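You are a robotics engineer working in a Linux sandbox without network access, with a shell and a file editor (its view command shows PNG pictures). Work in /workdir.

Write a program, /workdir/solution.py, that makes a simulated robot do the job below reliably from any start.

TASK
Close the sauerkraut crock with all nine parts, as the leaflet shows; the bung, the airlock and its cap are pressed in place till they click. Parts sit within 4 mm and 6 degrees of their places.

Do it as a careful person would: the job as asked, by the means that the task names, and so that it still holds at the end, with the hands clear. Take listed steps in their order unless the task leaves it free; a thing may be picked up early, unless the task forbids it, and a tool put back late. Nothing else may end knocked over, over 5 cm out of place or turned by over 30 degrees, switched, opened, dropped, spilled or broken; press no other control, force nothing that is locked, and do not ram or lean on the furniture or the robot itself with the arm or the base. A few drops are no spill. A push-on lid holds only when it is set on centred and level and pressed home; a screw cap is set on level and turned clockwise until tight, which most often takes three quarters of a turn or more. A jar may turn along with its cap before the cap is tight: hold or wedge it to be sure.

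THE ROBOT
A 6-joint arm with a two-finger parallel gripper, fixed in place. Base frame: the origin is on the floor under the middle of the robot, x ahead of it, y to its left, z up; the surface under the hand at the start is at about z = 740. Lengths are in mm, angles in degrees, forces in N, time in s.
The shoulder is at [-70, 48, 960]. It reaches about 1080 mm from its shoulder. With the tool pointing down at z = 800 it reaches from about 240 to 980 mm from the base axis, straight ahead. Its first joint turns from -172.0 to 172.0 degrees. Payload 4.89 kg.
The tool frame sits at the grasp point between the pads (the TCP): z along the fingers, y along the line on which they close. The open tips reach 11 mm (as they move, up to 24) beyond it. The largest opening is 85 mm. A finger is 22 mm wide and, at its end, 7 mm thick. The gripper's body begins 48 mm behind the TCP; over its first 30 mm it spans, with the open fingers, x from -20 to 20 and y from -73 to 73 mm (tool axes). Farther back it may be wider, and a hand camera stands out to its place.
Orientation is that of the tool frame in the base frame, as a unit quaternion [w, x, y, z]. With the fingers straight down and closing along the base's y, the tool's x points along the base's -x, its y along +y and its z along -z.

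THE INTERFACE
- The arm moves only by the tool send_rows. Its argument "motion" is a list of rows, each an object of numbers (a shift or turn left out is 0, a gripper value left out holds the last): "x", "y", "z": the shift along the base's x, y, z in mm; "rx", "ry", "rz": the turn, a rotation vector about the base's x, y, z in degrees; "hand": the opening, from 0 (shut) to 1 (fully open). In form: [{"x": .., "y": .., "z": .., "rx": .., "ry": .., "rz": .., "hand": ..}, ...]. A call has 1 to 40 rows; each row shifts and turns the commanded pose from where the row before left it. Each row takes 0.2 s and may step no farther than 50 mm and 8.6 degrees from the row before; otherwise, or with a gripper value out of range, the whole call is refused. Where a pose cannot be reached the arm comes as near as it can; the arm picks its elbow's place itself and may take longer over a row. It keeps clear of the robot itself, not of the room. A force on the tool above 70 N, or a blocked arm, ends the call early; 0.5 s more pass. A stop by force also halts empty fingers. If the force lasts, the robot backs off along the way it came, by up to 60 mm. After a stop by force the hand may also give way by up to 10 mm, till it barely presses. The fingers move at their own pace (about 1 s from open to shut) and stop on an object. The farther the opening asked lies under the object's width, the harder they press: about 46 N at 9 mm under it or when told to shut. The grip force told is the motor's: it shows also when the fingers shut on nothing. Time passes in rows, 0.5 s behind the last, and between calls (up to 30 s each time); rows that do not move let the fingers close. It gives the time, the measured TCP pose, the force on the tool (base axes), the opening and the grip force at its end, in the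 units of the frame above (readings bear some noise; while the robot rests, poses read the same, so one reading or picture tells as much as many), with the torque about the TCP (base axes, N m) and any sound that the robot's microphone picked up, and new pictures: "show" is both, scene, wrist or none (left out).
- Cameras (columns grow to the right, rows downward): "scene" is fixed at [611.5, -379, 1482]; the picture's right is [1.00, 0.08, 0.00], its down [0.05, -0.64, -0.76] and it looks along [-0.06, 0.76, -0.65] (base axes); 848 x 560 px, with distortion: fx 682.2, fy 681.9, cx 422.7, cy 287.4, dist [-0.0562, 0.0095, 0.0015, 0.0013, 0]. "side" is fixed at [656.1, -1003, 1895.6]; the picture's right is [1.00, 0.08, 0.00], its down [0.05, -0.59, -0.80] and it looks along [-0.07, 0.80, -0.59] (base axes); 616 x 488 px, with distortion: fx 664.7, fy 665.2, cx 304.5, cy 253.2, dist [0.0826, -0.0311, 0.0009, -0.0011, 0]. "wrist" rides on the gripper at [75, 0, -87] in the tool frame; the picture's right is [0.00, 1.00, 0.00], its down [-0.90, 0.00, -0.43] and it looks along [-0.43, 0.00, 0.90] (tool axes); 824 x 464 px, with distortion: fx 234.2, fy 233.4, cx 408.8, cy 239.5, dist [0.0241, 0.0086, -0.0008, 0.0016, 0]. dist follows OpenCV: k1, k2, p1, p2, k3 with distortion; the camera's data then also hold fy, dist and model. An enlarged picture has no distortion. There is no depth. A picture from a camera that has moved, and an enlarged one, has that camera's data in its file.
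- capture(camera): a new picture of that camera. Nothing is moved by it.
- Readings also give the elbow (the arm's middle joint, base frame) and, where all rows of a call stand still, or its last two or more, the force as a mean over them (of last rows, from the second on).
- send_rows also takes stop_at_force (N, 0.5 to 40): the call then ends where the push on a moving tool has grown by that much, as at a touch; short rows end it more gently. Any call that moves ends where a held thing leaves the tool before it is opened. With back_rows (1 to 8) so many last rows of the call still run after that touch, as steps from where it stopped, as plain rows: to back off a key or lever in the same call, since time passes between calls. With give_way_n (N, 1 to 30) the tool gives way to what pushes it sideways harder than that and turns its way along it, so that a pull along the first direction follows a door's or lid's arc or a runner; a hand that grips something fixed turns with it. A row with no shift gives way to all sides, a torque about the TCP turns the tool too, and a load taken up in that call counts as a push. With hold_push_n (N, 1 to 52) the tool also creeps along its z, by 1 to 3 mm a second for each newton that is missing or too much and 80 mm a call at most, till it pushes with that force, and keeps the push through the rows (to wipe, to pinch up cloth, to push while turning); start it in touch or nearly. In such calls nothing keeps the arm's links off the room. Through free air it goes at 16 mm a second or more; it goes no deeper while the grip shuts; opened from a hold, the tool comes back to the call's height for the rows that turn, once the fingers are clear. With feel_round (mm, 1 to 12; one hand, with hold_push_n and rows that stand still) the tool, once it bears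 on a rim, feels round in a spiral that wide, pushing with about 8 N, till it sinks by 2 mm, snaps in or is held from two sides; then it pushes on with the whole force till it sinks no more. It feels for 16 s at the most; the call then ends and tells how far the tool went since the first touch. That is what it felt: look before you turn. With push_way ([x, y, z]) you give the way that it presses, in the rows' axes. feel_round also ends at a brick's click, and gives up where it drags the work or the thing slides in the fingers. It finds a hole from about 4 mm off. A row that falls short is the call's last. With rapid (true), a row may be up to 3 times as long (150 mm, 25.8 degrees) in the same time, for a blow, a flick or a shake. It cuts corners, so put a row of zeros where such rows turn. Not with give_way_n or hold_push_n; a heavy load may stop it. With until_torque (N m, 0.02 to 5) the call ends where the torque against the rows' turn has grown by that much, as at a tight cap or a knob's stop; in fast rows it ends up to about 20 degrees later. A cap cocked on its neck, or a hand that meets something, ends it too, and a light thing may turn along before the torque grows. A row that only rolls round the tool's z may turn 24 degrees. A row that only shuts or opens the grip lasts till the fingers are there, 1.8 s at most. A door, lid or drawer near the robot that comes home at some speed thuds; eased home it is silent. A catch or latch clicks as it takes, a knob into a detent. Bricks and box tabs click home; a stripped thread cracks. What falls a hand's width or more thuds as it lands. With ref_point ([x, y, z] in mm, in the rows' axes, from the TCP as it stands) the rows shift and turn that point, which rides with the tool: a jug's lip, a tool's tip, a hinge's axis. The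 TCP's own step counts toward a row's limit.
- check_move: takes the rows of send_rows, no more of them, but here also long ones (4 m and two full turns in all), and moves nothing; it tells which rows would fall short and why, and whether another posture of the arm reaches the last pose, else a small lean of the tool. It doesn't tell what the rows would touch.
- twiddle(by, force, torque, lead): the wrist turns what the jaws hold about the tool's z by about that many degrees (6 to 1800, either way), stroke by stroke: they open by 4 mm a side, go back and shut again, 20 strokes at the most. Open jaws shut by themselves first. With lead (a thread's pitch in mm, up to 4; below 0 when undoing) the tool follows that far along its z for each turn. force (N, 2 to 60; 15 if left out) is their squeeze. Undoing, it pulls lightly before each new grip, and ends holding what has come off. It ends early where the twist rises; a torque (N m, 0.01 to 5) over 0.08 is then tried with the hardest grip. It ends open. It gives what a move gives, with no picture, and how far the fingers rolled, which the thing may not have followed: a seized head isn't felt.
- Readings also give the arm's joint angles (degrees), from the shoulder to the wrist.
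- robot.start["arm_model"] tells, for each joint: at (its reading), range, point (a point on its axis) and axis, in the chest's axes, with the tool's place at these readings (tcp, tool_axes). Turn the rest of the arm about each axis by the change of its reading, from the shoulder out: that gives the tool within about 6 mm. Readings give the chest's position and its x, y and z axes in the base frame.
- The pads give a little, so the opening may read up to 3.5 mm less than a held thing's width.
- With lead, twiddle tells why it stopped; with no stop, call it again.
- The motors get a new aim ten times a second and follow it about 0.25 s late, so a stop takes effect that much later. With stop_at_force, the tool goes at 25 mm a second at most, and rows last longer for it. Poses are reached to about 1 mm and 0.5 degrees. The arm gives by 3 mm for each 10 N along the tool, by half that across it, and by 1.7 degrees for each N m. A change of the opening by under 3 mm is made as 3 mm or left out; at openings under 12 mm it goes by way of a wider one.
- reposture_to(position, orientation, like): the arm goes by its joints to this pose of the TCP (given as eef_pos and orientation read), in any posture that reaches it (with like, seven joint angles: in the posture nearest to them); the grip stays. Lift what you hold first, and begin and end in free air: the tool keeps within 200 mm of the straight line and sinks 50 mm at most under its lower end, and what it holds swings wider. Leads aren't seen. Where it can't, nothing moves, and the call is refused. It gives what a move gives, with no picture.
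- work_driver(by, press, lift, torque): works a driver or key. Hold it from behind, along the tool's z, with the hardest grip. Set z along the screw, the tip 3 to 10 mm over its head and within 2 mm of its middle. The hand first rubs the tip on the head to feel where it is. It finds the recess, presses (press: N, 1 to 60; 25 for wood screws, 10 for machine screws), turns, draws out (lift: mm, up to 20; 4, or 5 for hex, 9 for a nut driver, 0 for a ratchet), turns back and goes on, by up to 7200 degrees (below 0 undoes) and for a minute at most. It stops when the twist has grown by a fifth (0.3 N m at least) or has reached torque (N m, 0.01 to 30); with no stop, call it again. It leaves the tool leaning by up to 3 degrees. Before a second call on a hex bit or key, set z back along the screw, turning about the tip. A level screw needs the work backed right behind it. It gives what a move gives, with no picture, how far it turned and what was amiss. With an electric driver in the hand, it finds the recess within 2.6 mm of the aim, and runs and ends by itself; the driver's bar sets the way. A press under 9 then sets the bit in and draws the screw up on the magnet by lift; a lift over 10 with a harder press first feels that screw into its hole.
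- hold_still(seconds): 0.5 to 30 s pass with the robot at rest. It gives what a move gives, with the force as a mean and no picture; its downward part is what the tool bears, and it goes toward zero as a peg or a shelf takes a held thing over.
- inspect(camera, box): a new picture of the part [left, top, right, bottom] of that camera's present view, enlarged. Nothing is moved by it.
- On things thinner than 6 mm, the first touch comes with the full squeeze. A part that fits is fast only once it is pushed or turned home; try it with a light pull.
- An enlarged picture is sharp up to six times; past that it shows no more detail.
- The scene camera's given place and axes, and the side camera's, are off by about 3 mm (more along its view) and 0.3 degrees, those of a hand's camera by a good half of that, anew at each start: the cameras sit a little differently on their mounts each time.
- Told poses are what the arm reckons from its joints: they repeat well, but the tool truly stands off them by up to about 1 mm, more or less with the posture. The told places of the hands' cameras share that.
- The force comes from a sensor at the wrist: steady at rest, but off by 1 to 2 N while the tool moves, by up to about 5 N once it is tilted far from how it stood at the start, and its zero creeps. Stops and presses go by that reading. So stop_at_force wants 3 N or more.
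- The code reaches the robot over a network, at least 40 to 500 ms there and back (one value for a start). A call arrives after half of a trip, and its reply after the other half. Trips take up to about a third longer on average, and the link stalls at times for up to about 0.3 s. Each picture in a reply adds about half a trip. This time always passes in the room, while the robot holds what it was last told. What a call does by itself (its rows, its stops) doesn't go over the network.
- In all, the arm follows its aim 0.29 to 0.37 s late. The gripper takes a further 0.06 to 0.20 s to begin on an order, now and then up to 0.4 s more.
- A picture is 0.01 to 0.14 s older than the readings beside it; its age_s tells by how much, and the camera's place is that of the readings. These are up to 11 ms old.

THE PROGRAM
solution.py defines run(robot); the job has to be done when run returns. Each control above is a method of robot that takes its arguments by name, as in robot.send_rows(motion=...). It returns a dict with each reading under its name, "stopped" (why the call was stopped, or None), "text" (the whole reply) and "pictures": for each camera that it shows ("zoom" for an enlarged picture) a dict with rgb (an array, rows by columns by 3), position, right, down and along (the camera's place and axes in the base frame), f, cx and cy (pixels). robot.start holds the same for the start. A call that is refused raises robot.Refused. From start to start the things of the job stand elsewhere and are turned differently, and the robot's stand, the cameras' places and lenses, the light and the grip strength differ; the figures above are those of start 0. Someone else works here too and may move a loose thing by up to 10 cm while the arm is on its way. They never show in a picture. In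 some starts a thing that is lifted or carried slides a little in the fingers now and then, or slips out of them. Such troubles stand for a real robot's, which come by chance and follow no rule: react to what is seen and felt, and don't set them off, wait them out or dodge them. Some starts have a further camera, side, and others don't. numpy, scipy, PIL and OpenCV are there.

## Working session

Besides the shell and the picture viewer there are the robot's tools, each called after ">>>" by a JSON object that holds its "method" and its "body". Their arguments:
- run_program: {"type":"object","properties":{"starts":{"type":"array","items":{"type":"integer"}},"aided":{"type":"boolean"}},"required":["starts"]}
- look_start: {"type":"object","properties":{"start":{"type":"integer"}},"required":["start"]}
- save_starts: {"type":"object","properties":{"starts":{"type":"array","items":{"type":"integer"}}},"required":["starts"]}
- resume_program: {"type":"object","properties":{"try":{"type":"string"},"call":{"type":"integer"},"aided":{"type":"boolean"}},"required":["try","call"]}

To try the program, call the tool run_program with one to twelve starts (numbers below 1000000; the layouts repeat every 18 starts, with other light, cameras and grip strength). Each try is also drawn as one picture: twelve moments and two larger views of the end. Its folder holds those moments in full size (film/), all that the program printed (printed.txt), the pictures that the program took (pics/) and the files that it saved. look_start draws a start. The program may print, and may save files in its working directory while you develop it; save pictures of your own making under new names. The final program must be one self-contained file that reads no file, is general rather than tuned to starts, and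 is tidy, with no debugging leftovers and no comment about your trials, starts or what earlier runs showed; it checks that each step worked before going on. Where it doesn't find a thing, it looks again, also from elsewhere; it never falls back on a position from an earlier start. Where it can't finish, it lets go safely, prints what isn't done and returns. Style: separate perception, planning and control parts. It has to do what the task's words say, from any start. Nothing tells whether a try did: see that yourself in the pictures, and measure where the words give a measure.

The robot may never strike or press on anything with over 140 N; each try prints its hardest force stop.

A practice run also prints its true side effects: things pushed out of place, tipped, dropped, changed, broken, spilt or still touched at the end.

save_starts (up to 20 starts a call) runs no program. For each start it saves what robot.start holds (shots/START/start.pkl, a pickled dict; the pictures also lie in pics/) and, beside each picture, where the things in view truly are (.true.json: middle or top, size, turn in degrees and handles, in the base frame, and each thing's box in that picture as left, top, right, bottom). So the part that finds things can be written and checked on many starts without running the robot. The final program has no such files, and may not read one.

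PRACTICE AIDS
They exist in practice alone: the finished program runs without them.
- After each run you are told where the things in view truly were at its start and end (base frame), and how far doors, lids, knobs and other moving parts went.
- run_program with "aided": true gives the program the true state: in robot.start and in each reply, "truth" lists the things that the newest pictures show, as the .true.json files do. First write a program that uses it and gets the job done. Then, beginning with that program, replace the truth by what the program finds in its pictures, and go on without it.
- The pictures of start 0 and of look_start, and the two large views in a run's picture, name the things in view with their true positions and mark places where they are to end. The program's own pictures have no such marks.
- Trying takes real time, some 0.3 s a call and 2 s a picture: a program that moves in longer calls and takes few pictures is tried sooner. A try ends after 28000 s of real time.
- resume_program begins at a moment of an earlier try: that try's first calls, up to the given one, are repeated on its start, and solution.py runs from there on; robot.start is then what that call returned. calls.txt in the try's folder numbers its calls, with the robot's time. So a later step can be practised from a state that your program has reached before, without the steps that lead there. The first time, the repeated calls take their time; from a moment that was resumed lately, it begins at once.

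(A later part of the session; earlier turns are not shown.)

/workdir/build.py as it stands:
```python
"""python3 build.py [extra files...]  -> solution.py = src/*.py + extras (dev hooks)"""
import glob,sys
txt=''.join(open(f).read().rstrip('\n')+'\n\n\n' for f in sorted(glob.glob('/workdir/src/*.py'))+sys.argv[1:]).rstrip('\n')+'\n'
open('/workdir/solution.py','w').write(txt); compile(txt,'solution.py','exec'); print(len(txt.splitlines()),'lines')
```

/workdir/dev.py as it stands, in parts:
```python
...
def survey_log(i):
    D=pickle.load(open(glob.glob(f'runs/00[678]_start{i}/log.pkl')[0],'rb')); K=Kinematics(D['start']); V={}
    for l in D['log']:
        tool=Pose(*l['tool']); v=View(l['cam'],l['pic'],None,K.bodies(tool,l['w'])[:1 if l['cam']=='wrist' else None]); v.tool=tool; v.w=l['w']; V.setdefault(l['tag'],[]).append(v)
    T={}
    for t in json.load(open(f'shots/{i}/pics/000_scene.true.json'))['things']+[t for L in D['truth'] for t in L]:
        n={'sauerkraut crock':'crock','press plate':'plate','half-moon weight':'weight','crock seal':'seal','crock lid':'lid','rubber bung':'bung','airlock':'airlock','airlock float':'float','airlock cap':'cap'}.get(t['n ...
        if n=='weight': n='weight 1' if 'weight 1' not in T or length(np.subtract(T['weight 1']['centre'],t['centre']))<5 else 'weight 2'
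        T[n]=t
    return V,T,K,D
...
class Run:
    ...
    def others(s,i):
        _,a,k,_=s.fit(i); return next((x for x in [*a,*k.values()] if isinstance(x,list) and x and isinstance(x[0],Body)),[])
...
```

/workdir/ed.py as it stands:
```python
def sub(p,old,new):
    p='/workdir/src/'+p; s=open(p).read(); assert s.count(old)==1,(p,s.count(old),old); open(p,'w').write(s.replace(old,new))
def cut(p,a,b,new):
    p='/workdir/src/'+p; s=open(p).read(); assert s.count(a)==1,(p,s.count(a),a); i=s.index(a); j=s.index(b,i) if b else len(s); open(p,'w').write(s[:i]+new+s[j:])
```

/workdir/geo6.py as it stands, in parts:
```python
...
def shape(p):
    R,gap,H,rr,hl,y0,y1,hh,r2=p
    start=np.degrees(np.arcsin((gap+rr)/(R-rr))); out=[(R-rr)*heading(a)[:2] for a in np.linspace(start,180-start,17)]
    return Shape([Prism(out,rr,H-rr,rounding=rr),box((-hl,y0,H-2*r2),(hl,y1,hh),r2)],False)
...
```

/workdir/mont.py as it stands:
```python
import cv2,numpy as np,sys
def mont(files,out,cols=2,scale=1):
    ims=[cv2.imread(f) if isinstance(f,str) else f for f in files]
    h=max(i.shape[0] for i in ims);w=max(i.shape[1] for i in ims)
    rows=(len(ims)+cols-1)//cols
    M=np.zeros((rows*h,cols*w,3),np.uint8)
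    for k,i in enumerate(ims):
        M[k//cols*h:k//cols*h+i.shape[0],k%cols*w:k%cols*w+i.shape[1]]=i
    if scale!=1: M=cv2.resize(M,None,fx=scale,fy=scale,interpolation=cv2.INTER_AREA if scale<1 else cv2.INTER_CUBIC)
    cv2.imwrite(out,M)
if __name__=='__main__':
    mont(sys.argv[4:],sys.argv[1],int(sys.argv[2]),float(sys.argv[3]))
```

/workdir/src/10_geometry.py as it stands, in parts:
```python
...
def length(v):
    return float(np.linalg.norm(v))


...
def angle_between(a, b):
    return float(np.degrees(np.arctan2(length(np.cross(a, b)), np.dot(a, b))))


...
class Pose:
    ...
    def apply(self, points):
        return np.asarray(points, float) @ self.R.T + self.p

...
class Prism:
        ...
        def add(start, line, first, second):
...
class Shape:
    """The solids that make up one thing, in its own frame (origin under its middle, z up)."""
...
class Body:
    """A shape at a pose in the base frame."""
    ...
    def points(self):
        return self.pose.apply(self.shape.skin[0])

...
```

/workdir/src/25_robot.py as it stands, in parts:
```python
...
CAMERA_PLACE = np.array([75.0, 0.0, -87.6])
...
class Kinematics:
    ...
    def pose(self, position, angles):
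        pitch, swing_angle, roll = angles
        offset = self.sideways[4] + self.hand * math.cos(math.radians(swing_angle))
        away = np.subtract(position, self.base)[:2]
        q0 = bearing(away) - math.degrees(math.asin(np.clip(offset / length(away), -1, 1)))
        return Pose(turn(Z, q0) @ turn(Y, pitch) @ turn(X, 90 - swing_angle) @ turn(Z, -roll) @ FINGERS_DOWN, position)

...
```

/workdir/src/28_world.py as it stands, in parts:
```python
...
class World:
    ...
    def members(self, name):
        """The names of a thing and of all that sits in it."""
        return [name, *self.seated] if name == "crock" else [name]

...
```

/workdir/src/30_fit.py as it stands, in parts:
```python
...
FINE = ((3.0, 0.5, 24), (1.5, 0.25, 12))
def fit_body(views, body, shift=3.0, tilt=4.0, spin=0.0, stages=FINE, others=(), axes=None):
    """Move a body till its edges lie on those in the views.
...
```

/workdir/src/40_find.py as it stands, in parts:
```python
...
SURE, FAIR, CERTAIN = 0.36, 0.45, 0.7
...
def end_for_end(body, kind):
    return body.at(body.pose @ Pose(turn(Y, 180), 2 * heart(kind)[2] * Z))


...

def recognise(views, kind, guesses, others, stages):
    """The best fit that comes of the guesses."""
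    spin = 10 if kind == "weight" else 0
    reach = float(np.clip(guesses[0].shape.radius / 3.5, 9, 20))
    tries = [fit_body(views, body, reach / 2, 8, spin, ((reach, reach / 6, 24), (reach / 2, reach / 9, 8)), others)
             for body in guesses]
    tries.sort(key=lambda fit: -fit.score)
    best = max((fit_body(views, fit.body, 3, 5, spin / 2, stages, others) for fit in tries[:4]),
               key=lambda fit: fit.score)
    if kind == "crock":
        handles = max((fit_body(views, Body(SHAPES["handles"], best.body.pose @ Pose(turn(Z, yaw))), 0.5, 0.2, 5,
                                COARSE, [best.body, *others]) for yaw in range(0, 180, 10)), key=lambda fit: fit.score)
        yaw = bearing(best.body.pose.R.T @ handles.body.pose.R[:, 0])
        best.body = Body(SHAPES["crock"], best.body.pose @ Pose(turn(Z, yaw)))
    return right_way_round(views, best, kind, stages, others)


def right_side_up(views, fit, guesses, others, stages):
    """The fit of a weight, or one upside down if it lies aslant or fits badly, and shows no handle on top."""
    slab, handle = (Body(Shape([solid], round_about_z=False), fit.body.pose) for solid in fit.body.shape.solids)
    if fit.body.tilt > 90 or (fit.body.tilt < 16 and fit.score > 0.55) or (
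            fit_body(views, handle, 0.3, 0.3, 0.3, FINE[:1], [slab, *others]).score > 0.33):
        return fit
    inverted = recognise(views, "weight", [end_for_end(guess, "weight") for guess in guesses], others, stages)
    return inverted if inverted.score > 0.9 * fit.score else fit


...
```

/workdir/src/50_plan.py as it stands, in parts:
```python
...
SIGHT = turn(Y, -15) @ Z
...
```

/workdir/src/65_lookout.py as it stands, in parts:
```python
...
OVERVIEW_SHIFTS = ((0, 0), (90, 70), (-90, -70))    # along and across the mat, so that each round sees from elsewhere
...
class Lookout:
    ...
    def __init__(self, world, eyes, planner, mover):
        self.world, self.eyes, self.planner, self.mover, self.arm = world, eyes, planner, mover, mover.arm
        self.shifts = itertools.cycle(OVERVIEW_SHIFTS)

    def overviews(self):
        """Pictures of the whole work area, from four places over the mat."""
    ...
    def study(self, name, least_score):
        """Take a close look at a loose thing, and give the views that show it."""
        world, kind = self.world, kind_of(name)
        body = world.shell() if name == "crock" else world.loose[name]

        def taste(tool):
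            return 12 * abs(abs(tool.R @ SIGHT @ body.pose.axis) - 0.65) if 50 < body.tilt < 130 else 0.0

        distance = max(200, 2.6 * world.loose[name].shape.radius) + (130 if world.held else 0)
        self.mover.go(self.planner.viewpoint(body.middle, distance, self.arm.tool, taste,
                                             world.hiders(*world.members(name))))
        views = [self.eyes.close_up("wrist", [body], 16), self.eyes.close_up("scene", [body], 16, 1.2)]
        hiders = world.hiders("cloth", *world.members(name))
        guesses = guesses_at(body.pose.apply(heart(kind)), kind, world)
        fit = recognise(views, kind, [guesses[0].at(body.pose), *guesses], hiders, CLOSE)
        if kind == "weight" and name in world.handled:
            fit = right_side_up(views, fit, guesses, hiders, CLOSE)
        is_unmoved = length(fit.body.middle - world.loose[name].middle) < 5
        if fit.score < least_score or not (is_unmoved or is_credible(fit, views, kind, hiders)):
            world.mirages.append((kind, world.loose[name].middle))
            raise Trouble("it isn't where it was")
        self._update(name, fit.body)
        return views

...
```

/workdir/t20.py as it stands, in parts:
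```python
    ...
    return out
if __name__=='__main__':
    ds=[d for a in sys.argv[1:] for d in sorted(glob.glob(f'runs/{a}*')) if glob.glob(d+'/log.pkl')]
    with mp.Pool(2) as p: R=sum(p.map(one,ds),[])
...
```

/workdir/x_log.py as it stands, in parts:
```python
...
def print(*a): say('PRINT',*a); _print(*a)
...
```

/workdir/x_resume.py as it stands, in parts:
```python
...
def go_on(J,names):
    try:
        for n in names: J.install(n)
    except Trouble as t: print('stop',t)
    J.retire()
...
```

```bash
cd /workdir && cat > /tmp/e4.py <<'EOF'
from ed import *
sub('40_find.py','''def recognise(views, kind, guesses, others, stages):
    """The best fit that comes of the guesses."""''','''def distinct(fits):
    """The fits, the best first, without those that only repeat a better one."""
    found = []
    for fit in sorted(fits, key=lambda fit: -fit.score):
        if all(length(fit.body.middle - other.body.middle) > 3
               or angle_between(fit.body.pose.axis, other.body.pose.axis) > 7 for other in found):
            found.append(fit)
    return found


def recognise(views, kind, guesses, others, stages):
    """The best fit that comes of the guesses. The first guess is always followed up."""''')
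sub('40_find.py','''    tries.sort(key=lambda fit: -fit.score)
    best = max((fit_body(views, fit.body, 3, 5, spin / 2, stages, others) for fit in tries[:4]),
               key=lambda fit: fit.score)''','''    best = max((fit_body(views, fit.body, 3, 5, spin / 2, stages, others)
                for fit in tries[:1] + distinct(tries[1:])[:5]), key=lambda fit: fit.score)''')
sub('65_lookout.py','''        self.shifts = itertools.cycle(OVERVIEW_SHIFTS)
''','''        self.shifts = itertools.cycle(OVERVIEW_SHIFTS)
        self.close_looks = []   # (name, the camera's place)
''')
sub('65_lookout.py','''        """Take a close look at a loose thing, and give the views that show it."""''','''        """Take a close look at a loose thing, each time from elsewhere, and give the views that show it."""''')
sub('65_lookout.py','''            return 12 * abs(abs(tool.R @ SIGHT @ body.pose.axis) - 0.65) if 50 < body.tilt < 130 else 0.0
''','''            repeats = sum(length(tool.apply(CAMERA_PLACE) - eye) < 70 for other, eye in self.close_looks if other == name)
            return repeats + 12 * (50 < body.tilt < 130) * abs(abs(tool.R @ SIGHT @ body.pose.axis) - 0.65)
''')
sub('65_lookout.py','''        hiders = world.hiders("cloth", *world.members(name))
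''','''        self.close_looks.append((name, views[0].pose.p))
        hiders = world.hiders("cloth", *world.members(name))
''')
EOF
python3 /tmp/e4.py; cat > t22.py <<'EOF'
from dev import *
import multiprocessing as mp
def one(d):
    r=Run(d); out=[]; S=r.L['snaps']
    for i,f in enumerate(r.fits):
        if f['fn']!='recognise' or f['out'][0]!='weight' or f['score']<0.36: continue
        V,a,kw,b=r.fit(i); o=r.others(i)
        if b.tilt>90: continue
        slab,h=(Body(Shape([s],False),b.pose) for s in b.shape.solids)
        out.append((fit_body(V,h,.3,.3,.3,FINE[:1],[slab,*o]).score,f['score'],b.tilt,b.points[:,2].min(),d[5:].replace('_start','/'),i))
    return out
if __name__=='__main__':
    ds=[d for a in sys.argv[1:] for d in sorted(glob.glob(f'runs/{a}*')) if glob.glob(d+'/log.pkl')]
    with mp.Pool(2) as p: R=sorted(sum(p.map(one,ds),[]))
    print(len(R),np.percentile([x[0] for x in R],[10,25,50]))
    print(' | '.join('h%.2f s%.2f t%.0f z%.0f %s#%d'%x for x in R if x[0]<0.4 and '/74' not in x[4]))
EOF
OMP_NUM_THREADS=1 python3 t22.py 022 024 025 027 028 030 031
```

```text
203 [0.49 0.61 0.73]
h0.00 s0.62 t2 z766 031/83#70 | h0.00 s0.63 t1 z768 031/83#55 | h0.01 s0.64 t2 z767 031/83#67 | h0.01 s0.63 t1 z768 031/83#58 | h0.01 s0.63 t1 z766 031/83#61 | h0.01 s0.65 t2 z767 031/83#64 | h0.07 s0.64 t1 z766 031/83#52 | h0.25 s0.41 t3 z752 024/42#47 | h0.30 s0.49 t5 z749 024/42#54 | h0.31 s0.41 t5 z747 024/42#58 | h0.31 s0.51 t22 z734 031/83#44 | h0.31 s0.47 t2 z752 024/42#60 | h0.32 s0.47 t1 z750 024/42#56 | h0.37 s0.38 t25 z710 024/42#49 | h0.37 s0.48 t26 z761 031/83#48
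```

```bash
cd /workdir && cat > /tmp/e5.py <<'EOF'
from ed import *
sub('40_find.py','''    """The fit of a weight, or one upside down if it lies aslant or fits badly, and shows no handle on top."""''','''    """The fit of a weight, or one upside down if the views show no handle on top of it."""''')
sub('40_find.py','''    if fit.body.tilt > 90 or (fit.body.tilt < 16 and fit.score > 0.55) or (
            fit_body(views, handle, 0.3, 0.3, 0.3, FINE[:1], [slab, *others]).score > 0.33):
        return fit
    inverted = recognise(views, "weight", [end_for_end(guess, "weight") for guess in guesses], others, stages)
''','''    if fit.body.tilt > 90 or fit_body(views, handle, 0.3, 0.3, 0.3, FINE[:1], [slab, *others]).score > SURE:
        return fit
    inverted = recognise(views, "weight", [end_for_end(body, "weight") for body in (fit.body, *guesses)], others, stages)
''')
EOF
python3 /tmp/e5.py; cat > x_e.py <<'EOF'
RESUME=('031_start83',128)
def experiment(J):
    J.world.handled.add('weight 2')
    go_on(J,['weight 2'])
EOF
python3 build.py x_log.py x_resume.py x_e.py; awk 'length>120{print FILENAME": "FNR": "length}' src/*.py
```

```text
2410 lines
src/40_find.py: 271: 121
src/65_lookout.py: 107: 122
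```

>>> {"method": "resume_program", "body": {"try": "031_start83", "call": 128}}

```text
start 83: the program ran to its end; ended at 463 s after 71 calls; force stops 0; side effects: none; picture: runs/032_start83/film.png
truly, at the start (base frame, mm): sauerkraut crock middle [410.0, 387.0, 804.0], turned -52.0 degrees; press plate middle [373.0, 699.0, 770.0], turned -45.0 degrees; half-moon weight middle [235.0, 511.0, 765.0], turned 76.0 degrees; half-moon weight middle [296.0, 826.0, 769.0], turned -45.0 degrees; crock seal middle [155.0, 665.0, 757.0], turned -33.0 degrees; crock lid middle [729.0, 475.0, 768.0], turned 110.0 degrees; airlock float middle [502.0, 214.0, 757.0], turned -174.0 degrees; rubber bung middle [588.0, 332.0, 764.0], turned -83.0 degrees; airlock middle [707.0, 231.0, 772.0], turned 131.0 degrees; airlock cap middle [680.0, 127.0, 758.0], turned 128.0 degrees; green work board middle [474.0, 502.0, 754.0], turned -45.0 degrees
truly, at the end (base frame, mm): sauerkraut crock middle [410.0, 387.0, 804.0], turned -52.0 degrees; press plate middle [410.0, 388.0, 825.0], turned -22.0 degrees; half-moon weight middle [382.0, 366.0, 830.0], turned 129.0 degrees; half-moon weight middle [438.0, 410.0, 830.0], turned -51.0 degrees; crock seal middle [155.0, 665.0, 757.0], turned -33.0 degrees; crock lid middle [729.0, 475.0, 768.0], turned 110.0 degrees; airlock float middle [502.0, 214.0, 757.0], turned -174.0 degrees; rubber bung middle [588.0, 332.0, 764.0], turned -83.0 degrees; airlock middle [709.0, 233.0, 771.0], turned 50.0 degrees; airlock cap middle [680.0, 127.0, 758.0], turned 128.0 degrees; green work board middle [474.0, 502.0, 754.0], turned -45.0 degrees
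weight 2: the fingers didn't close on it as they should
```

```bash
cd /workdir && grep "recognise\|find w\|grip pitch\|TROUBLE\|lay_out\|=>\|fit_body other v \[[0-9]*, [0-9]*\] 0.[0-4]\|hand 41\|hand 2.0" runs/032_start83/log.txt | cut -c1-150
```

```text
  fit0 recognise weight v [0, 1] 0.50 [0.6, 0.4] mid [403.9 587.9 787.7] tilt 27.1 yaw 145.7 
  fit1 fit_body other v [0, 1] 0.37 [0.38, 0.36] mid [407.1 592.8 792.2] tilt 27.1 yaw 145.6 moved [-0.  -0.1 -0. ] 0.1deg
   grip pitch 0 w 35 p [ 0.  32.3 43.4] lean 27 open 53
TROUBLE in take the fingers didn't close on it as they should
  fit3 find weight v [4, 5] 0.59 [0.67, 0.51] mid [403.  584.6 769.9] tilt 24.8 yaw 145.4 
  fit4 recognise weight v [6, 7] 0.58 [0.6, 0.56] mid [400.2 583.3 784.8] tilt 1.1 yaw 146.4 
  fit5 fit_body other v [6, 7] 0.00 [0.0, 0.0] mid [402.1 586.  791.6] tilt 1.1 yaw 146.4 moved [-0. -0. -0.] 0.0deg
  fit6 recognise weight v [6, 7] 0.69 [0.72, 0.67] mid [399.8 583.3 768.8] tilt 178.8 yaw -33.6 
lay_out weight 2 [call 20, cpu 28]
   grip pitch 125 w 51 p [-13.1  35.5  -6.1] lean 54 open 69
   #27 t377.5 rows 3 [0. 0. 0.] hand 41.0  -> [389.5 591.3 791.4] F [ 0.2 -0.4 -3.6] w 50.80 50.70  
  fit8 recognise weight v [10, 11] 0.59 [0.75, 0.44] mid [402.  589.4 766.5] tilt 3.8 yaw 149.5 
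   grip pitch 0 w 12 p [ 0.  32.3 47.8] lean 4 open 30
   #47 t426.8 rows 3 [0. 0. 0.] hand 2.0  -> [405.5 591.5 796.3] F [-0.4 -0.7  0.3] w 12.00 56.50  
   => weight 2 True [ 0.1 -0.7  0.4]
```

```bash
cd /workdir && cat > /tmp/e6.py <<'EOF'
from ed import *
sub('40_find.py','''    inverted = recognise(views, "weight", [end_for_end(body, "weight") for body in (fit.body, *guesses)], others, stages)
''','''    guesses = [end_for_end(body, "weight") for body in (fit.body, *guesses)]
    inverted = recognise(views, "weight", guesses, others, stages)
''')
sub('65_lookout.py','''            repeats = sum(length(tool.apply(CAMERA_PLACE) - eye) < 70 for other, eye in self.close_looks if other == name)
''','''            eye = tool.apply(CAMERA_PLACE)
            repeats = sum(length(eye - earlier) < 70 for other, earlier in self.close_looks if other == name)
''')
EOF
python3 /tmp/e6.py; python3 build.py x_log.py; export OMP_NUM_THREADS=1; timeout 560 python3 t7.py 031 2>&1 | tail -12 | cut -c1-260
```

```text
2376 lines
031_start82 65s G6 0.70 L[-191.  146.    7.] med 3.0 cr85 li71 pl72 se83 ca84 bu80 we79 ai69 ho79 fl83
031_start83 37s G6 0.67 L[-189.  148.    5.] med 2.1 cr79 li71 pl70 se74 ca80 bu73 we69 ai71 ho0 fl74
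031_start85 63s G6 0.68 L[-190.  145.   17.] med 1.2 cr73 li76 pl73 se81 ca71 bu83 we75 ai65 ho80 fl77
031_start86 32s G6 0.69 L[-189.  141.   10.] med 2.7 cr86 li79 pl74 se77 ca87 bu86 we81 ai76 ho81 fl80
031_start87 39s G6 0.71 L[-190.  140.   13.] med 1.6 cr74 li76 pl74 se79 ca74 bu79 we77 ai83 ho66 fl69
031_start88 31s G6 0.72 L[-190.  153.    7.] med 1.9 cr80 li68 pl74 se81 ca80 bu83 we78 ai73 ho81 fl82
031_start89 74s G6 0.68 L[-189.  141.   12.] med 1.7 cr70 li77 pl71 se78 ca83 bu84 we75 ai58 ho76 fl76
031_start91 44s G6 0.71 L[-189.  149.    3.] med 1.7 cr70 li78 pl77 se80 ca83 bu85 we76 ai73 ho78 fl78
```

>>> {"method": "run_program", "body": {"starts": [92,93,95,96,99,100,101,103]}}

```text
start 92: the program ran to its end; ended at 643 s after 336 calls; force stops 0; side effects: none; picture: runs/033_start92/film.png
truly, at the start (base frame, mm): sauerkraut crock middle [417.0, 559.0, 804.0], turned -45.0 degrees; press plate middle [338.0, 734.0, 770.0], turned -45.0 degrees; half-moon weight middle [264.0, 446.0, 763.0], turned 29.0 degrees; half-moon weight middle [260.0, 861.0, 769.0], turned -45.0 degrees; crock seal middle [166.0, 746.0, 757.0], turned -45.0 degrees; crock lid middle [691.0, 431.0, 770.0], turned -106.0 degrees; airlock float middle [483.0, 243.0, 757.0], turned 15.0 degrees; rubber bung middle [661.0, 149.0, 754.0], turned -139.0 degrees; airlock middle [568.0, 345.0, 770.0], turned -66.0 degrees; airlock cap middle [594.0, 188.0, 758.0], turned 20.0 degrees
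truly, at the end (base frame, mm): sauerkraut crock middle [417.0, 559.0, 804.0], turned -45.0 degrees; press plate middle [417.0, 559.0, 825.0], turned -68.0 degrees; half-moon weight middle [443.0, 584.0, 830.0], turned -46.0 degrees; half-moon weight middle [392.0, 534.0, 830.0], turned 135.0 degrees; crock seal middle [417.0, 559.0, 857.0], turned -9.0 degrees; crock lid middle [418.0, 559.0, 874.0], turned -125.0 degrees; airlock float middle [418.0, 559.0, 929.0], turned 24.0 degrees; rubber bung middle [418.0, 559.0, 893.0], turned 159.0 degrees; airlock middle [418.0, 559.0, 919.0], turned 113.0 degrees; airlock cap middle [418.0, 559.0, 951.0], turned 87.0 degrees
The crock is closed.

start 93: the program ran to its end; ended at 657 s after 369 calls; force stops 0; side effects: none; picture: runs/033_start93/film.png
truly, at the start (base frame, mm): sauerkraut crock middle [597.0, 550.0, 804.0], turned 87.0 degrees; press plate middle [515.0, 769.0, 770.0], turned -45.0 degrees; half-moon weight middle [363.0, 550.0, 762.0], turned -134.0 degrees; half-moon weight middle [437.0, 897.0, 769.0], turned -45.0 degrees; crock seal middle [343.0, 781.0, 757.0], turned -45.0 degrees; crock lid middle [896.0, 373.0, 770.0], turned -68.0 degrees; airlock float middle [687.0, 391.0, 769.0], turned -106.0 degrees; rubber bung middle [820.0, 262.0, 764.0], turned 139.0 degrees; airlock middle [763.0, 126.0, 758.0], turned 67.0 degrees; airlock cap middle [622.0, 303.0, 746.0], turned 33.0 degrees
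truly, at the end (base frame, mm): sauerkraut crock middle [597.0, 550.0, 804.0], turned 87.0 degrees; press plate middle [597.0, 550.0, 825.0], turned -66.0 degrees; half-moon weight middle [561.0, 553.0, 830.0], turned 86.0 degrees; half-moon weight middle [633.0, 549.0, 830.0], turned -93.0 degrees; crock seal middle [597.0, 550.0, 857.0], turned -125.0 degrees; crock lid middle [597.0, 549.0, 874.0], turned 34.0 degrees; airlock float middle [597.0, 550.0, 929.0], turned -149.0 degrees; rubber bung middle [597.0, 549.0, 893.0], turned 143.0 degrees; airlock middle [597.0, 549.0, 919.0], turned 48.0 degrees; airlock cap middle [597.0, 549.0, 951.0], turned 6.0 degrees
plate: stopped in row 5: the held thing left the tool; the commanded pose is now the measured one
The crock is closed.

start 95: the program ran to its end; ended at 626 s after 345 calls; force stops 0; side effects: none; picture: runs/033_start95/film.png
truly, at the start (base frame, mm): sauerkraut crock middle [531.0, 473.0, 804.0], turned -29.0 degrees; press plate middle [479.0, 734.0, 770.0], turned -45.0 degrees; half-moon weight middle [384.0, 617.0, 769.0], turned -45.0 degrees; half-moon weight middle [401.0, 861.0, 769.0], turned -45.0 degrees; crock seal middle [307.0, 746.0, 757.0], turned -45.0 degrees; crock lid middle [871.0, 449.0, 770.0], turned -16.0 degrees; airlock float middle [667.0, 191.0, 757.0], turned -13.0 degrees; rubber bung middle [644.0, 255.0, 752.0], turned -147.0 degrees; airlock middle [707.0, 350.0, 770.0], turned 5.0 degrees; airlock cap middle [616.0, 111.0, 746.0], turned 23.0 degrees; yellow t-shirt middle [960.0, 116.0, 772.0], its own corners (two of the hem, then the upper outer ends) [[1019.0, 63.0, 741.0], [962.0, 108.0, 741.0], [995.0, 220.0, 741.0],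 [944.0, 23.0, 741.0]], the middle of its top edge [917.0, 191.0, 745.0], 20% lying open
truly, at the end (base frame, mm): sauerkraut crock middle [531.0, 473.0, 804.0], turned -29.0 degrees; press plate middle [531.0, 474.0, 825.0], turned -62.0 degrees; half-moon weight middle [514.0, 444.0, 830.0], turned 150.0 degrees; half-moon weight middle [549.0, 504.0, 830.0], turned -29.0 degrees; crock seal middle [531.0, 473.0, 857.0], turned -119.0 degrees; crock lid middle [531.0, 473.0, 874.0], turned 91.0 degrees; airlock float middle [531.0, 474.0, 929.0], turned -54.0 degrees; rubber bung middle [531.0, 473.0, 893.0], turned -171.0 degrees; airlock middle [531.0, 473.0, 919.0], turned 19.0 degrees; airlock cap middle [531.0, 473.0, 951.0], turned 26.0 degrees; yellow t-shirt middle [960.0, 116.0, 772.0], its own corners (two of the hem, then the upper outer ends) [[1019.0, 63.0, 741.0], [962.0, 108.0, 741.0], [995.0, 220.0, 741.0], [944.0, 23.0, 741.0]], the middle of its top edge [917.0, 191.0, 745.0], 20% lying open
The crock is closed.

start 96: the program ran to its end; ended at 655 s after 387 calls; force stops 1, the hardest at 70 N; side effects: none; picture: runs/033_start96/film.png
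truly, at the start (base frame, mm): sauerkraut crock middle [558.0, 443.0, 804.0], turned -45.0 degrees; press plate middle [479.0, 663.0, 770.0], turned -45.0 degrees; half-moon weight middle [486.0, 282.0, 761.0], turned 98.0 degrees; half-moon weight middle [401.0, 791.0, 769.0], turned -45.0 degrees; crock seal middle [307.0, 675.0, 757.0], turned -45.0 degrees; crock lid middle [891.0, 379.0, 768.0], turned -54.0 degrees; airlock float middle [696.0, 311.0, 769.0], turned 86.0 degrees; rubber bung middle [651.0, 279.0, 764.0], turned -97.0 degrees; airlock middle [528.0, 209.0, 758.0], turned -5.0 degrees; airlock cap middle [675.0, 46.0, 746.0], turned -3.0 degrees
truly, at the end (base frame, mm): sauerkraut crock middle [558.0, 444.0, 804.0], turned -45.0 degrees; press plate middle [558.0, 444.0, 825.0], turned -28.0 degrees; half-moon weight middle [533.0, 419.0, 830.0], turned 135.0 degrees; half-moon weight middle [582.0, 470.0, 830.0], turned -45.0 degrees; crock seal middle [558.0, 443.0, 857.0], turned -34.0 degrees; crock lid middle [558.0, 444.0, 874.0], turned 48.0 degrees; airlock float middle [559.0, 444.0, 929.0], turned 34.0 degrees; rubber bung middle [558.0, 444.0, 893.0], turned -17.0 degrees; airlock middle [558.0, 444.0, 919.0], turned -30.0 degrees; airlock cap middle [558.0, 444.0, 951.0], turned -27.0 degrees
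weight 1: stopped in row 4: the held thing left the tool; the commanded pose is now the measured one
float: the fingers didn't close on it as they should
The crock is closed.

start 99: the program ran to its end; ended at 593 s after 359 calls; force stops 0; side effects: none; picture: runs/033_start99/film.png
truly, at the start (base frame, mm): sauerkraut crock middle [638.0, 424.0, 804.0], turned -139.0 degrees; press plate middle [550.0, 734.0, 770.0], turned -45.0 degrees; half-moon weight middle [441.0, 541.0, 768.0], turned -125.0 degrees; half-moon weight middle [472.0, 861.0, 769.0], turned -45.0 degrees; crock seal middle [378.0, 746.0, 757.0], turned -45.0 degrees; crock lid middle [814.0, 539.0, 770.0], turned -44.0 degrees; airlock float middle [832.0, 133.0, 757.0], turned 147.0 degrees; rubber bung middle [706.0, 237.0, 752.0], turned 97.0 degrees; airlock middle [867.0, 183.0, 770.0], turned -118.0 degrees; airlock cap middle [780.0, 195.0, 754.0], turned 162.0 degrees
truly, at the end (base frame, mm): sauerkraut crock middle [639.0, 424.0, 804.0], turned -139.0 degrees; press plate middle [638.0, 425.0, 825.0], turned -52.0 degrees; half-moon weight middle [615.0, 451.0, 830.0], turned 41.0 degrees; half-moon weight middle [661.0, 397.0, 830.0], turned -139.0 degrees; crock seal middle [639.0, 423.0, 857.0], turned -135.0 degrees; crock lid middle [638.0, 424.0, 874.0], turned -9.0 degrees; airlock float middle [638.0, 423.0, 929.0], turned 166.0 degrees; rubber bung middle [638.0, 424.0, 893.0], turned 141.0 degrees; airlock middle [638.0, 424.0, 919.0], turned -39.0 degrees; airlock cap middle [638.0, 424.0, 951.0], turned -98.0 degrees
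The crock is closed.

start 100: the program ran to its end; ended at 693 s after 362 calls; force stops 0; side effects: none; picture: runs/033_start100/film.png
truly, at the start (base frame, mm): sauerkraut crock middle [573.0, 499.0, 804.0], turned 65.0 degrees; press plate middle [515.0, 769.0, 770.0], turned -45.0 degrees; half-moon weight middle [419.0, 653.0, 769.0], turned -45.0 degrees; half-moon weight middle [437.0, 897.0, 769.0], turned -45.0 degrees; crock seal middle [343.0, 781.0, 757.0], turned -45.0 degrees; crock lid middle [896.0, 516.0, 768.0], turned -82.0 degrees; airlock float middle [728.0, 222.0, 757.0], turned -114.0 degrees; rubber bung middle [819.0, 242.0, 764.0], turned -145.0 degrees; airlock middle [640.0, 317.0, 758.0], turned -147.0 degrees; airlock cap middle [785.0, 300.0, 758.0], turned 61.0 degrees
truly, at the end (base frame, mm): sauerkraut crock middle [573.0, 499.0, 804.0], turned 65.0 degrees; press plate middle [572.0, 499.0, 825.0], turned -25.0 degrees; half-moon weight middle [541.0, 514.0, 830.0], turned 65.0 degrees; half-moon weight middle [604.0, 485.0, 830.0], turned -115.0 degrees; crock seal middle [573.0, 500.0, 857.0], turned -112.0 degrees; crock lid middle [573.0, 500.0, 874.0], turned 35.0 degrees; airlock float middle [572.0, 500.0, 929.0], turned -107.0 degrees; rubber bung middle [573.0, 500.0, 893.0], turned -91.0 degrees; airlock middle [573.0, 500.0, 919.0], turned -31.0 degrees; airlock cap middle [573.0, 500.0, 951.0], turned 64.0 degrees
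plate: the fingers didn't close on it as they should
The crock is closed.

start 101: the program ran to its end; ended at 696 s after 367 calls; force stops 0; side effects: none; picture: runs/033_start101/film.png
truly, at the start (base frame, mm): sauerkraut crock middle [410.0, 387.0, 804.0], turned -52.0 degrees; press plate middle [373.0, 699.0, 770.0], turned -45.0 degrees; half-moon weight middle [235.0, 511.0, 765.0], turned 76.0 degrees; half-moon weight middle [296.0, 826.0, 769.0], turned -45.0 degrees; crock seal middle [155.0, 665.0, 757.0], turned -33.0 degrees; crock lid middle [729.0, 475.0, 768.0], turned 110.0 degrees; airlock float middle [502.0, 214.0, 757.0], turned -174.0 degrees; rubber bung middle [588.0, 332.0, 764.0], turned -83.0 degrees; airlock middle [707.0, 231.0, 772.0], turned 131.0 degrees; airlock cap middle [680.0, 127.0, 758.0], turned 128.0 degrees
truly, at the end (base frame, mm): sauerkraut crock middle [410.0, 388.0, 804.0], turned -52.0 degrees; press plate middle [410.0, 388.0, 825.0], turned -65.0 degrees; half-moon weight middle [383.0, 365.0, 830.0], turned 128.0 degrees; half-moon weight middle [438.0, 409.0, 830.0], turned -52.0 degrees; crock seal middle [409.0, 388.0, 857.0], turned -72.0 degrees; crock lid middle [410.0, 388.0, 874.0], turned 95.0 degrees; airlock float middle [410.0, 387.0, 929.0], turned -89.0 degrees; rubber bung middle [410.0, 388.0, 893.0], turned -42.0 degrees; airlock middle [410.0, 388.0, 919.0], turned 76.0 degrees; airlock cap middle [410.0, 388.0, 951.0], turned 165.0 degrees
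weight 1: it isn't where it was; looking again
The crock is closed.

start 103: the program ran to its end; ended at 592 s after 339 calls; force stops 0; side effects: none; picture: runs/033_start103/film.png
truly, at the start (base frame, mm): sauerkraut crock middle [523.0, 453.0, 804.0], turned -45.0 degrees; press plate middle [444.0, 628.0, 770.0], turned -45.0 degrees; half-moon weight middle [439.0, 271.0, 757.0], turned 23.0 degrees; half-moon weight middle [366.0, 755.0, 769.0], turned -45.0 degrees; crock seal middle [272.0, 640.0, 757.0], turned -45.0 degrees; crock lid middle [826.0, 367.0, 768.0], turned 81.0 degrees; airlock float middle [680.0, 204.0, 769.0], turned 131.0 degrees; rubber bung middle [763.0, 76.0, 764.0], turned -137.0 degrees; airlock middle [647.0, 65.0, 758.0], turned 107.0 degrees; airlock cap middle [573.0, 196.0, 756.0], turned 101.0 degrees; green work board middle [544.0, 431.0, 754.0], turned -45.0 degrees
truly, at the end (base frame, mm): sauerkraut crock middle [523.0, 453.0, 804.0], turned -45.0 degrees; press plate middle [523.0, 453.0, 825.0], turned -94.0 degrees; half-moon weight middle [498.0, 427.0, 830.0], turned 136.0 degrees; half-moon weight middle [549.0, 478.0, 830.0], turned -44.0 degrees; crock seal middle [524.0, 453.0, 857.0], turned -83.0 degrees; crock lid middle [524.0, 453.0, 874.0], turned 131.0 degrees; airlock float middle [524.0, 453.0, 929.0], turned 149.0 degrees; rubber bung middle [524.0, 453.0, 893.0], turned -88.0 degrees; airlock middle [524.0, 453.0, 919.0], turned 79.0 degrees; airlock cap middle [524.0, 453.0, 951.0], turned 150.0 degrees; green work board middle [545.0, 431.0, 754.0], turned -45.0 degrees
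float: it has been moved
The crock is closed.
```

View /workdir/runs/033_start96/film.png

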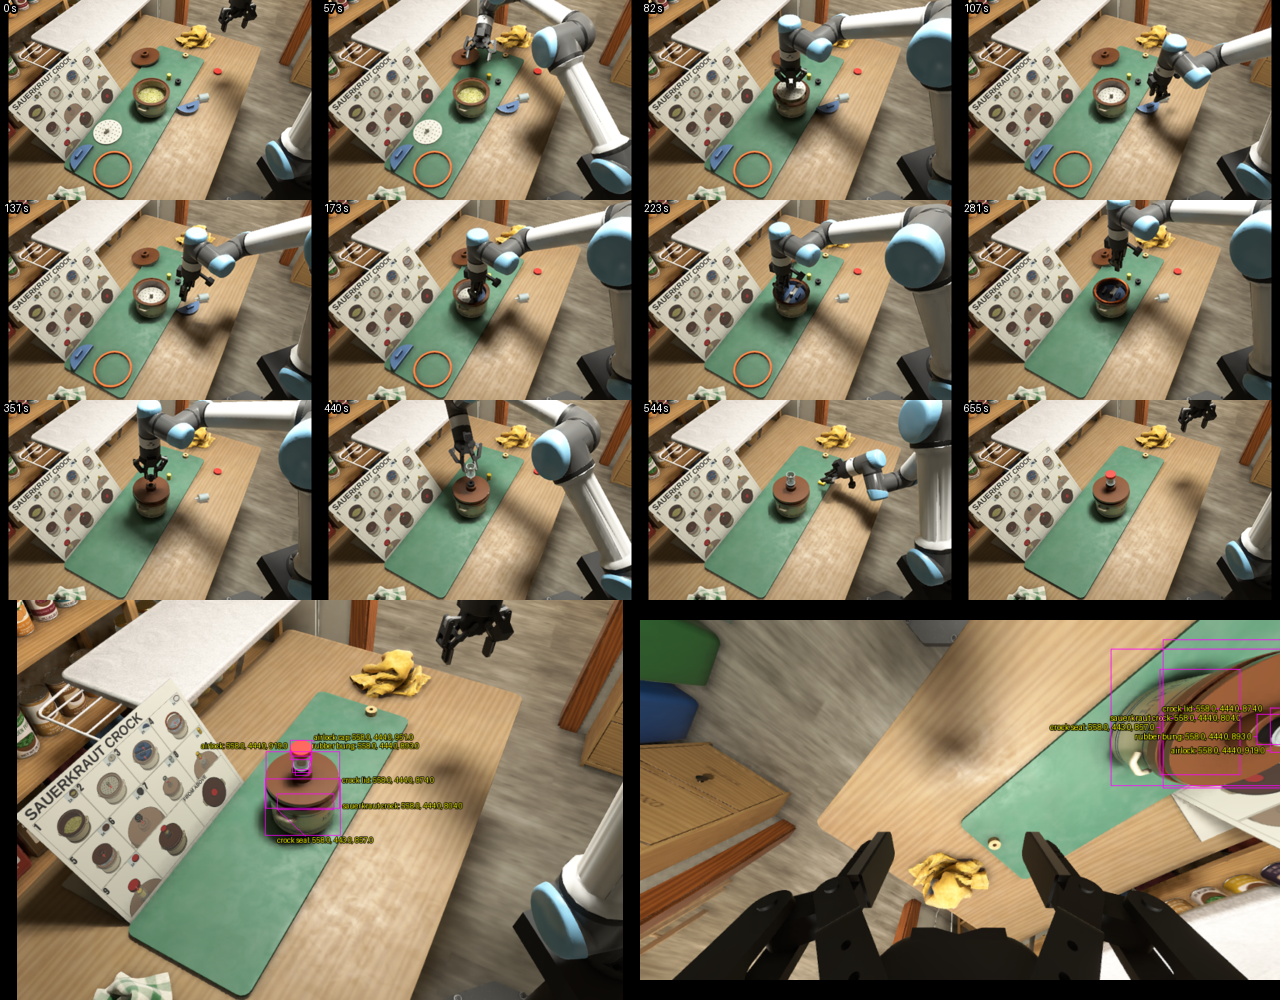

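```bash
cd /workdir; for s in 92 93 95 96 99 100 101 103; do echo -n "$s:$(grep -c "snap" runs/033_start$s/log.txt) "; done; python3 build.py x_log.py x_fault.py
```

```text
92:3 93:3 95:3 96:3 99:3 100:3 101:3 103:3 2407 lines
```

>>> {"method": "run_program", "body": {"starts": [37,38,40,45,47,51], "aided": true}}

```text
start 37: the program ran to its end; ended at 416 s after 163 calls; force stops 0; side effects: crock weight is still touched; picture: runs/034_start37/film.png
truly, at the start (base frame, mm): sauerkraut crock middle [523.0, 523.0, 804.0], turned -45.0 degrees; press plate middle [444.0, 699.0, 770.0], turned -45.0 degrees; half-moon weight middle [379.0, 481.0, 769.0], turned -55.0 degrees; half-moon weight middle [366.0, 826.0, 769.0], turned -45.0 degrees; crock seal middle [218.0, 653.0, 757.0], turned -122.0 degrees; crock lid middle [775.0, 468.0, 770.0], turned -126.0 degrees; airlock float middle [597.0, 219.0, 757.0], turned 94.0 degrees; rubber bung middle [768.0, 153.0, 764.0], turned 113.0 degrees; airlock middle [683.0, 219.0, 770.0], turned -139.0 degrees; airlock cap middle [637.0, 265.0, 758.0], turned 166.0 degrees; green work board middle [544.0, 502.0, 754.0], turned -45.0 degrees
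truly, at the end (base frame, mm): sauerkraut crock middle [523.0, 523.0, 804.0], turned -45.0 degrees; press plate middle [521.0, 523.0, 825.0], turned -33.0 degrees; half-moon weight middle [586.0, 373.0, 874.0], turned -150.0 degrees; half-moon weight middle [547.0, 549.0, 830.0], turned -44.0 degrees; crock seal middle [218.0, 653.0, 757.0], turned -122.0 degrees; crock lid middle [775.0, 468.0, 770.0], turned -126.0 degrees; airlock float middle [597.0, 219.0, 757.0], turned 94.0 degrees; rubber bung middle [768.0, 153.0, 764.0], turned 113.0 degrees; airlock middle [681.0, 221.0, 770.0], turned 132.0 degrees; airlock cap middle [637.0, 265.0, 758.0], turned 166.0 degrees; green work board middle [544.0, 502.0, 754.0], turned -45.0 degrees; crock leaflet middle [579.0, 806.0, 873.0], turned -45.0 degrees
weight 2: it isn't where it was
weight 2: it isn't where it was
weight 2: stopped in row 32: the arm was blocked (forearm on something outside); the commanded pose is now the measured one
weight 2: it can't be put home as it is held
weight 2: stopped in row 4: the arm was blocked (forearm on something outside); the commanded pose is now the measured one
weight 2: it can't be put home as it is held
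weight 2: stopped in row 4: the arm was blocked (forearm on something outside); the commanded pose is now the measured one
weight 2: it can't be put home as it is held
weight 2: stopped in row 3: the arm was blocked (forearm on something outside); the commanded pose is now the measured one
Stopping: gave up on the weight 2.
The hand couldn't draw back: stopped in row 3: the arm was blocked (forearm on something outside); the commanded pose is now the measured one.
Not done: weight 2, seal, lid, bung, airlock, float, cap.

start 38: the program ran to its end; ended at 1255 s after 509 calls; force stops 1, the hardest at 70 N; side effects: none; picture: runs/034_start38/film.png
truly, at the start (base frame, mm): sauerkraut crock middle [417.0, 559.0, 804.0], turned -45.0 degrees; press plate middle [338.0, 734.0, 770.0], turned -45.0 degrees; half-moon weight middle [265.0, 446.0, 763.0], turned 29.0 degrees; half-moon weight middle [260.0, 861.0, 769.0], turned -45.0 degrees; crock seal middle [166.0, 746.0, 757.0], turned -45.0 degrees; crock lid middle [691.0, 431.0, 770.0], turned -106.0 degrees; airlock float middle [483.0, 243.0, 757.0], turned 15.0 degrees; rubber bung middle [661.0, 149.0, 754.0], turned -139.0 degrees; airlock middle [568.0, 345.0, 770.0], turned -66.0 degrees; airlock cap middle [594.0, 188.0, 758.0], turned 20.0 degrees; green work board middle [438.0, 537.0, 754.0], turned -45.0 degrees; crock leaflet middle [474.0, 841.0, 873.0], turned -45.0 degrees
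truly, at the end (base frame, mm): sauerkraut crock middle [417.0, 559.0, 804.0], turned -45.0 degrees; press plate middle [416.0, 560.0, 825.0], turned -73.0 degrees; half-moon weight middle [443.0, 583.0, 830.0], turned -46.0 degrees; half-moon weight middle [392.0, 534.0, 830.0], turned 134.0 degrees; crock seal middle [417.0, 559.0, 857.0], turned -147.0 degrees; crock lid middle [418.0, 559.0, 874.0], turned 12.0 degrees; airlock float middle [483.0, 202.0, 757.0], turned 10.0 degrees; rubber bung middle [418.0, 559.0, 893.0], turned -34.0 degrees; airlock middle [504.0, 231.0, 758.0], turned -94.0 degrees; airlock cap middle [594.0, 188.0, 758.0], turned 20.0 degrees; green work board middle [438.0, 537.0, 754.0], turned -45.0 degrees; crock leaflet middle [474.0, 841.0, 873.0], turned -45.0 degrees
plate: it isn't where it was
airlock: it isn't where it was
airlock: it isn't where it was
airlock: it isn't where it was
airlock: it isn't where it was
airlock: it isn't where it was
airlock: it isn't where it was
airlock: it isn't where it was
airlock: it isn't where it was
airlock: it isn't where it was
Stopping: gave up on the airlock.
Not done: airlock, float, cap.

start 40: the program ran to its end; ended at 1219 s after 531 calls; force stops 0; side effects: crock weight was dropped, not set down; crock weight was dropped, not set down; crock lid was dropped, not set down; picture: runs/034_start40/film.png
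truly, at the start (base frame, mm): sauerkraut crock middle [459.0, 271.0, 800.0], turned 58.0 degrees; press plate middle [556.0, 476.0, 770.0], turned 68.0 degrees; half-moon weight middle [375.0, 450.0, 769.0], turned 130.0 degrees; half-moon weight middle [402.0, 720.0, 769.0], turned -45.0 degrees; crock seal middle [308.0, 605.0, 757.0], turned -45.0 degrees; crock lid middle [762.0, 342.0, 770.0], turned 167.0 degrees; airlock float middle [672.0, 214.0, 769.0], turned -109.0 degrees; rubber bung middle [706.0, 33.0, 752.0], turned 41.0 degrees; airlock middle [688.0, 101.0, 770.0], turned -88.0 degrees; airlock cap middle [791.0, 44.0, 758.0], turned 72.0 degrees
truly, at the end (base frame, mm): sauerkraut crock middle [459.0, 271.0, 800.0], turned 58.0 degrees; press plate middle [457.0, 269.0, 821.0], turned 51.0 degrees; half-moon weight middle [427.0, 287.0, 825.0], turned 58.0 degrees; half-moon weight middle [486.0, 250.0, 827.0], turned -122.0 degrees; crock seal middle [455.0, 267.0, 853.0], turned -132.0 degrees; crock lid middle [453.0, 265.0, 870.0], turned -140.0 degrees; airlock float middle [672.0, 214.0, 769.0], turned -109.0 degrees; rubber bung middle [517.0, 210.0, 755.0], turned -133.0 degrees; airlock middle [676.0, 53.0, 758.0], turned -85.0 degrees; airlock cap middle [791.0, 44.0, 758.0], turned 73.0 degrees
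plate: it isn't in sight
plate: it isn't in sight
plate: it isn't where it was
plate: it isn't in sight
plate: it isn't in sight
bung: it isn't where it was
bung: it isn't in sight
bung: it isn't where it was
bung: it isn't where it was
bung: it isn't where it was
bung: it isn't where it was
bung: it has been moved
bung: it isn't where it was
Stopping: gave up on the bung.
Not done: bung, airlock, float, cap.

start 45: the program ran to its end; ended at 1575 s after 690 calls; force stops 0; side effects: none; picture: runs/034_start45/film.png
truly, at the start (base frame, mm): sauerkraut crock middle [638.0, 424.0, 804.0], turned -139.0 degrees; press plate middle [550.0, 734.0, 770.0], turned -45.0 degrees; half-moon weight middle [441.0, 541.0, 768.0], turned -125.0 degrees; half-moon weight middle [472.0, 861.0, 769.0], turned -45.0 degrees; crock seal middle [378.0, 746.0, 757.0], turned -45.0 degrees; crock lid middle [814.0, 539.0, 770.0], turned -44.0 degrees; airlock float middle [832.0, 133.0, 757.0], turned 147.0 degrees; rubber bung middle [706.0, 237.0, 752.0], turned 97.0 degrees; airlock middle [867.0, 183.0, 770.0], turned -118.0 degrees; airlock cap middle [780.0, 195.0, 754.0], turned 162.0 degrees
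truly, at the end (base frame, mm): sauerkraut crock middle [638.0, 424.0, 804.0], turned -139.0 degrees; press plate middle [639.0, 424.0, 825.0], turned -55.0 degrees; half-moon weight middle [662.0, 397.0, 830.0], turned -138.0 degrees; half-moon weight middle [615.0, 450.0, 830.0], turned 41.0 degrees; crock seal middle [638.0, 424.0, 857.0], turned -75.0 degrees; crock lid middle [639.0, 424.0, 874.0], turned -66.0 degrees; airlock float middle [638.0, 424.0, 929.0], turned 29.0 degrees; rubber bung middle [639.0, 424.0, 893.0], turned 162.0 degrees; airlock middle [639.0, 425.0, 919.0], turned 152.0 degrees; airlock cap middle [494.0, 608.0, 758.0], turned 66.0 degrees
weight 1: the fingers didn't close on it as they should
float: the crock isn't where it was
cap: it doesn't go in
cap: it doesn't go in
cap: it doesn't go in
cap: it doesn't go in
cap: it doesn't go in
cap: it doesn't go in
cap: it doesn't go in
cap: it doesn't go in
Stopping: gave up on the cap.
Not done: cap.

start 47: the program ran to its end; ended at 421 s after 167 calls; force stops 0; side effects: none; picture: runs/034_start47/film.png
truly, at the start (base frame, mm): sauerkraut crock middle [410.0, 387.0, 804.0], turned -52.0 degrees; press plate middle [373.0, 699.0, 770.0], turned -45.0 degrees; half-moon weight middle [235.0, 511.0, 765.0], turned 76.0 degrees; half-moon weight middle [296.0, 826.0, 769.0], turned -45.0 degrees; crock seal middle [155.0, 665.0, 757.0], turned -33.0 degrees; crock lid middle [729.0, 475.0, 768.0], turned 110.0 degrees; airlock float middle [502.0, 214.0, 757.0], turned -174.0 degrees; rubber bung middle [588.0, 332.0, 764.0], turned -83.0 degrees; airlock middle [707.0, 231.0, 772.0], turned 131.0 degrees; airlock cap middle [680.0, 127.0, 758.0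], turned 128.0 degrees
truly, at the end (base frame, mm): sauerkraut crock middle [410.0, 387.0, 804.0], turned -52.0 degrees; press plate middle [411.0, 387.0, 825.0], turned -69.0 degrees; half-moon weight middle [382.0, 366.0, 830.0], turned 128.0 degrees; half-moon weight middle [459.0, 492.0, 768.0], turned 8.0 degrees; crock seal middle [155.0, 665.0, 757.0], turned -33.0 degrees; crock lid middle [729.0, 475.0, 768.0], turned 110.0 degrees; airlock float middle [502.0, 214.0, 757.0], turned -174.0 degrees; rubber bung middle [588.0, 332.0, 764.0], turned -83.0 degrees; airlock middle [707.0, 231.0, 771.0], turned 126.0 degrees; airlock cap middle [680.0, 127.0, 758.0], turned 128.0 degrees
weight 2: it isn't where it was
weight 2: there is no way to take it
weight 2: there is no way to take it
weight 2: there is no way to take it
weight 2: there is no way to take it
weight 2: there is no way to take it
weight 2: there is no way to take it
weight 2: there is no way to take it
weight 2: there is no way to take it
Stopping: gave up on the weight 2.
Not done: weight 2, seal, lid, bung, airlock, float, cap.

start 51: the program ran to its end; ended at 719 s after 359 calls; force stops 0; side effects: none; picture: runs/034_start51/film.png
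truly, at the start (base frame, mm): sauerkraut crock middle [559.0, 629.0, 804.0], turned -45.0 degrees; press plate middle [479.0, 805.0, 770.0], turned -45.0 degrees; half-moon weight middle [382.0, 565.0, 764.0], turned -167.0 degrees; half-moon weight middle [402.0, 932.0, 769.0], turned -45.0 degrees; crock seal middle [308.0, 817.0, 757.0], turned -45.0 degrees; crock lid middle [820.0, 532.0, 770.0], turned 23.0 degrees; airlock float middle [648.0, 303.0, 751.0], turned -52.0 degrees; rubber bung middle [669.0, 414.0, 764.0], turned -112.0 degrees; airlock middle [831.0, 308.0, 786.0], turned -45.0 degrees; airlock cap middle [735.0, 245.0, 755.0], turned 58.0 degrees
truly, at the end (base frame, mm): sauerkraut crock middle [559.0, 629.0, 804.0], turned -45.0 degrees; press plate middle [558.0, 629.0, 825.0], turned -42.0 degrees; half-moon weight middle [584.0, 656.0, 830.0], turned -44.0 degrees; half-moon weight middle [534.0, 605.0, 830.0], turned 135.0 degrees; crock seal middle [559.0, 629.0, 857.0], turned -32.0 degrees; crock lid middle [339.0, 768.0, 770.0], turned 15.0 degrees; airlock float middle [648.0, 303.0, 751.0], turned -52.0 degrees; rubber bung middle [669.0, 414.0, 764.0], turned -112.0 degrees; airlock middle [831.0, 308.0, 786.0], turned -45.0 degrees; airlock cap middle [735.0, 245.0, 755.0], turned 58.0 degrees
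plate: the fingers didn't close on it as they should
weight 2: stopped in row 3: the held thing left the tool; the commanded pose is now the measured one
lid: the crock isn't where it was
lid: the crock isn't where it was
lid: the crock isn't where it was
lid: the crock isn't where it was
lid: the crock isn't where it was
lid: the crock isn't where it was
lid: the crock isn't where it was
lid: the crock isn't where it was
lid: the crock isn't where it was
Stopping: gave up on the lid.
Not done: lid, bung, airlock, float, cap.
```

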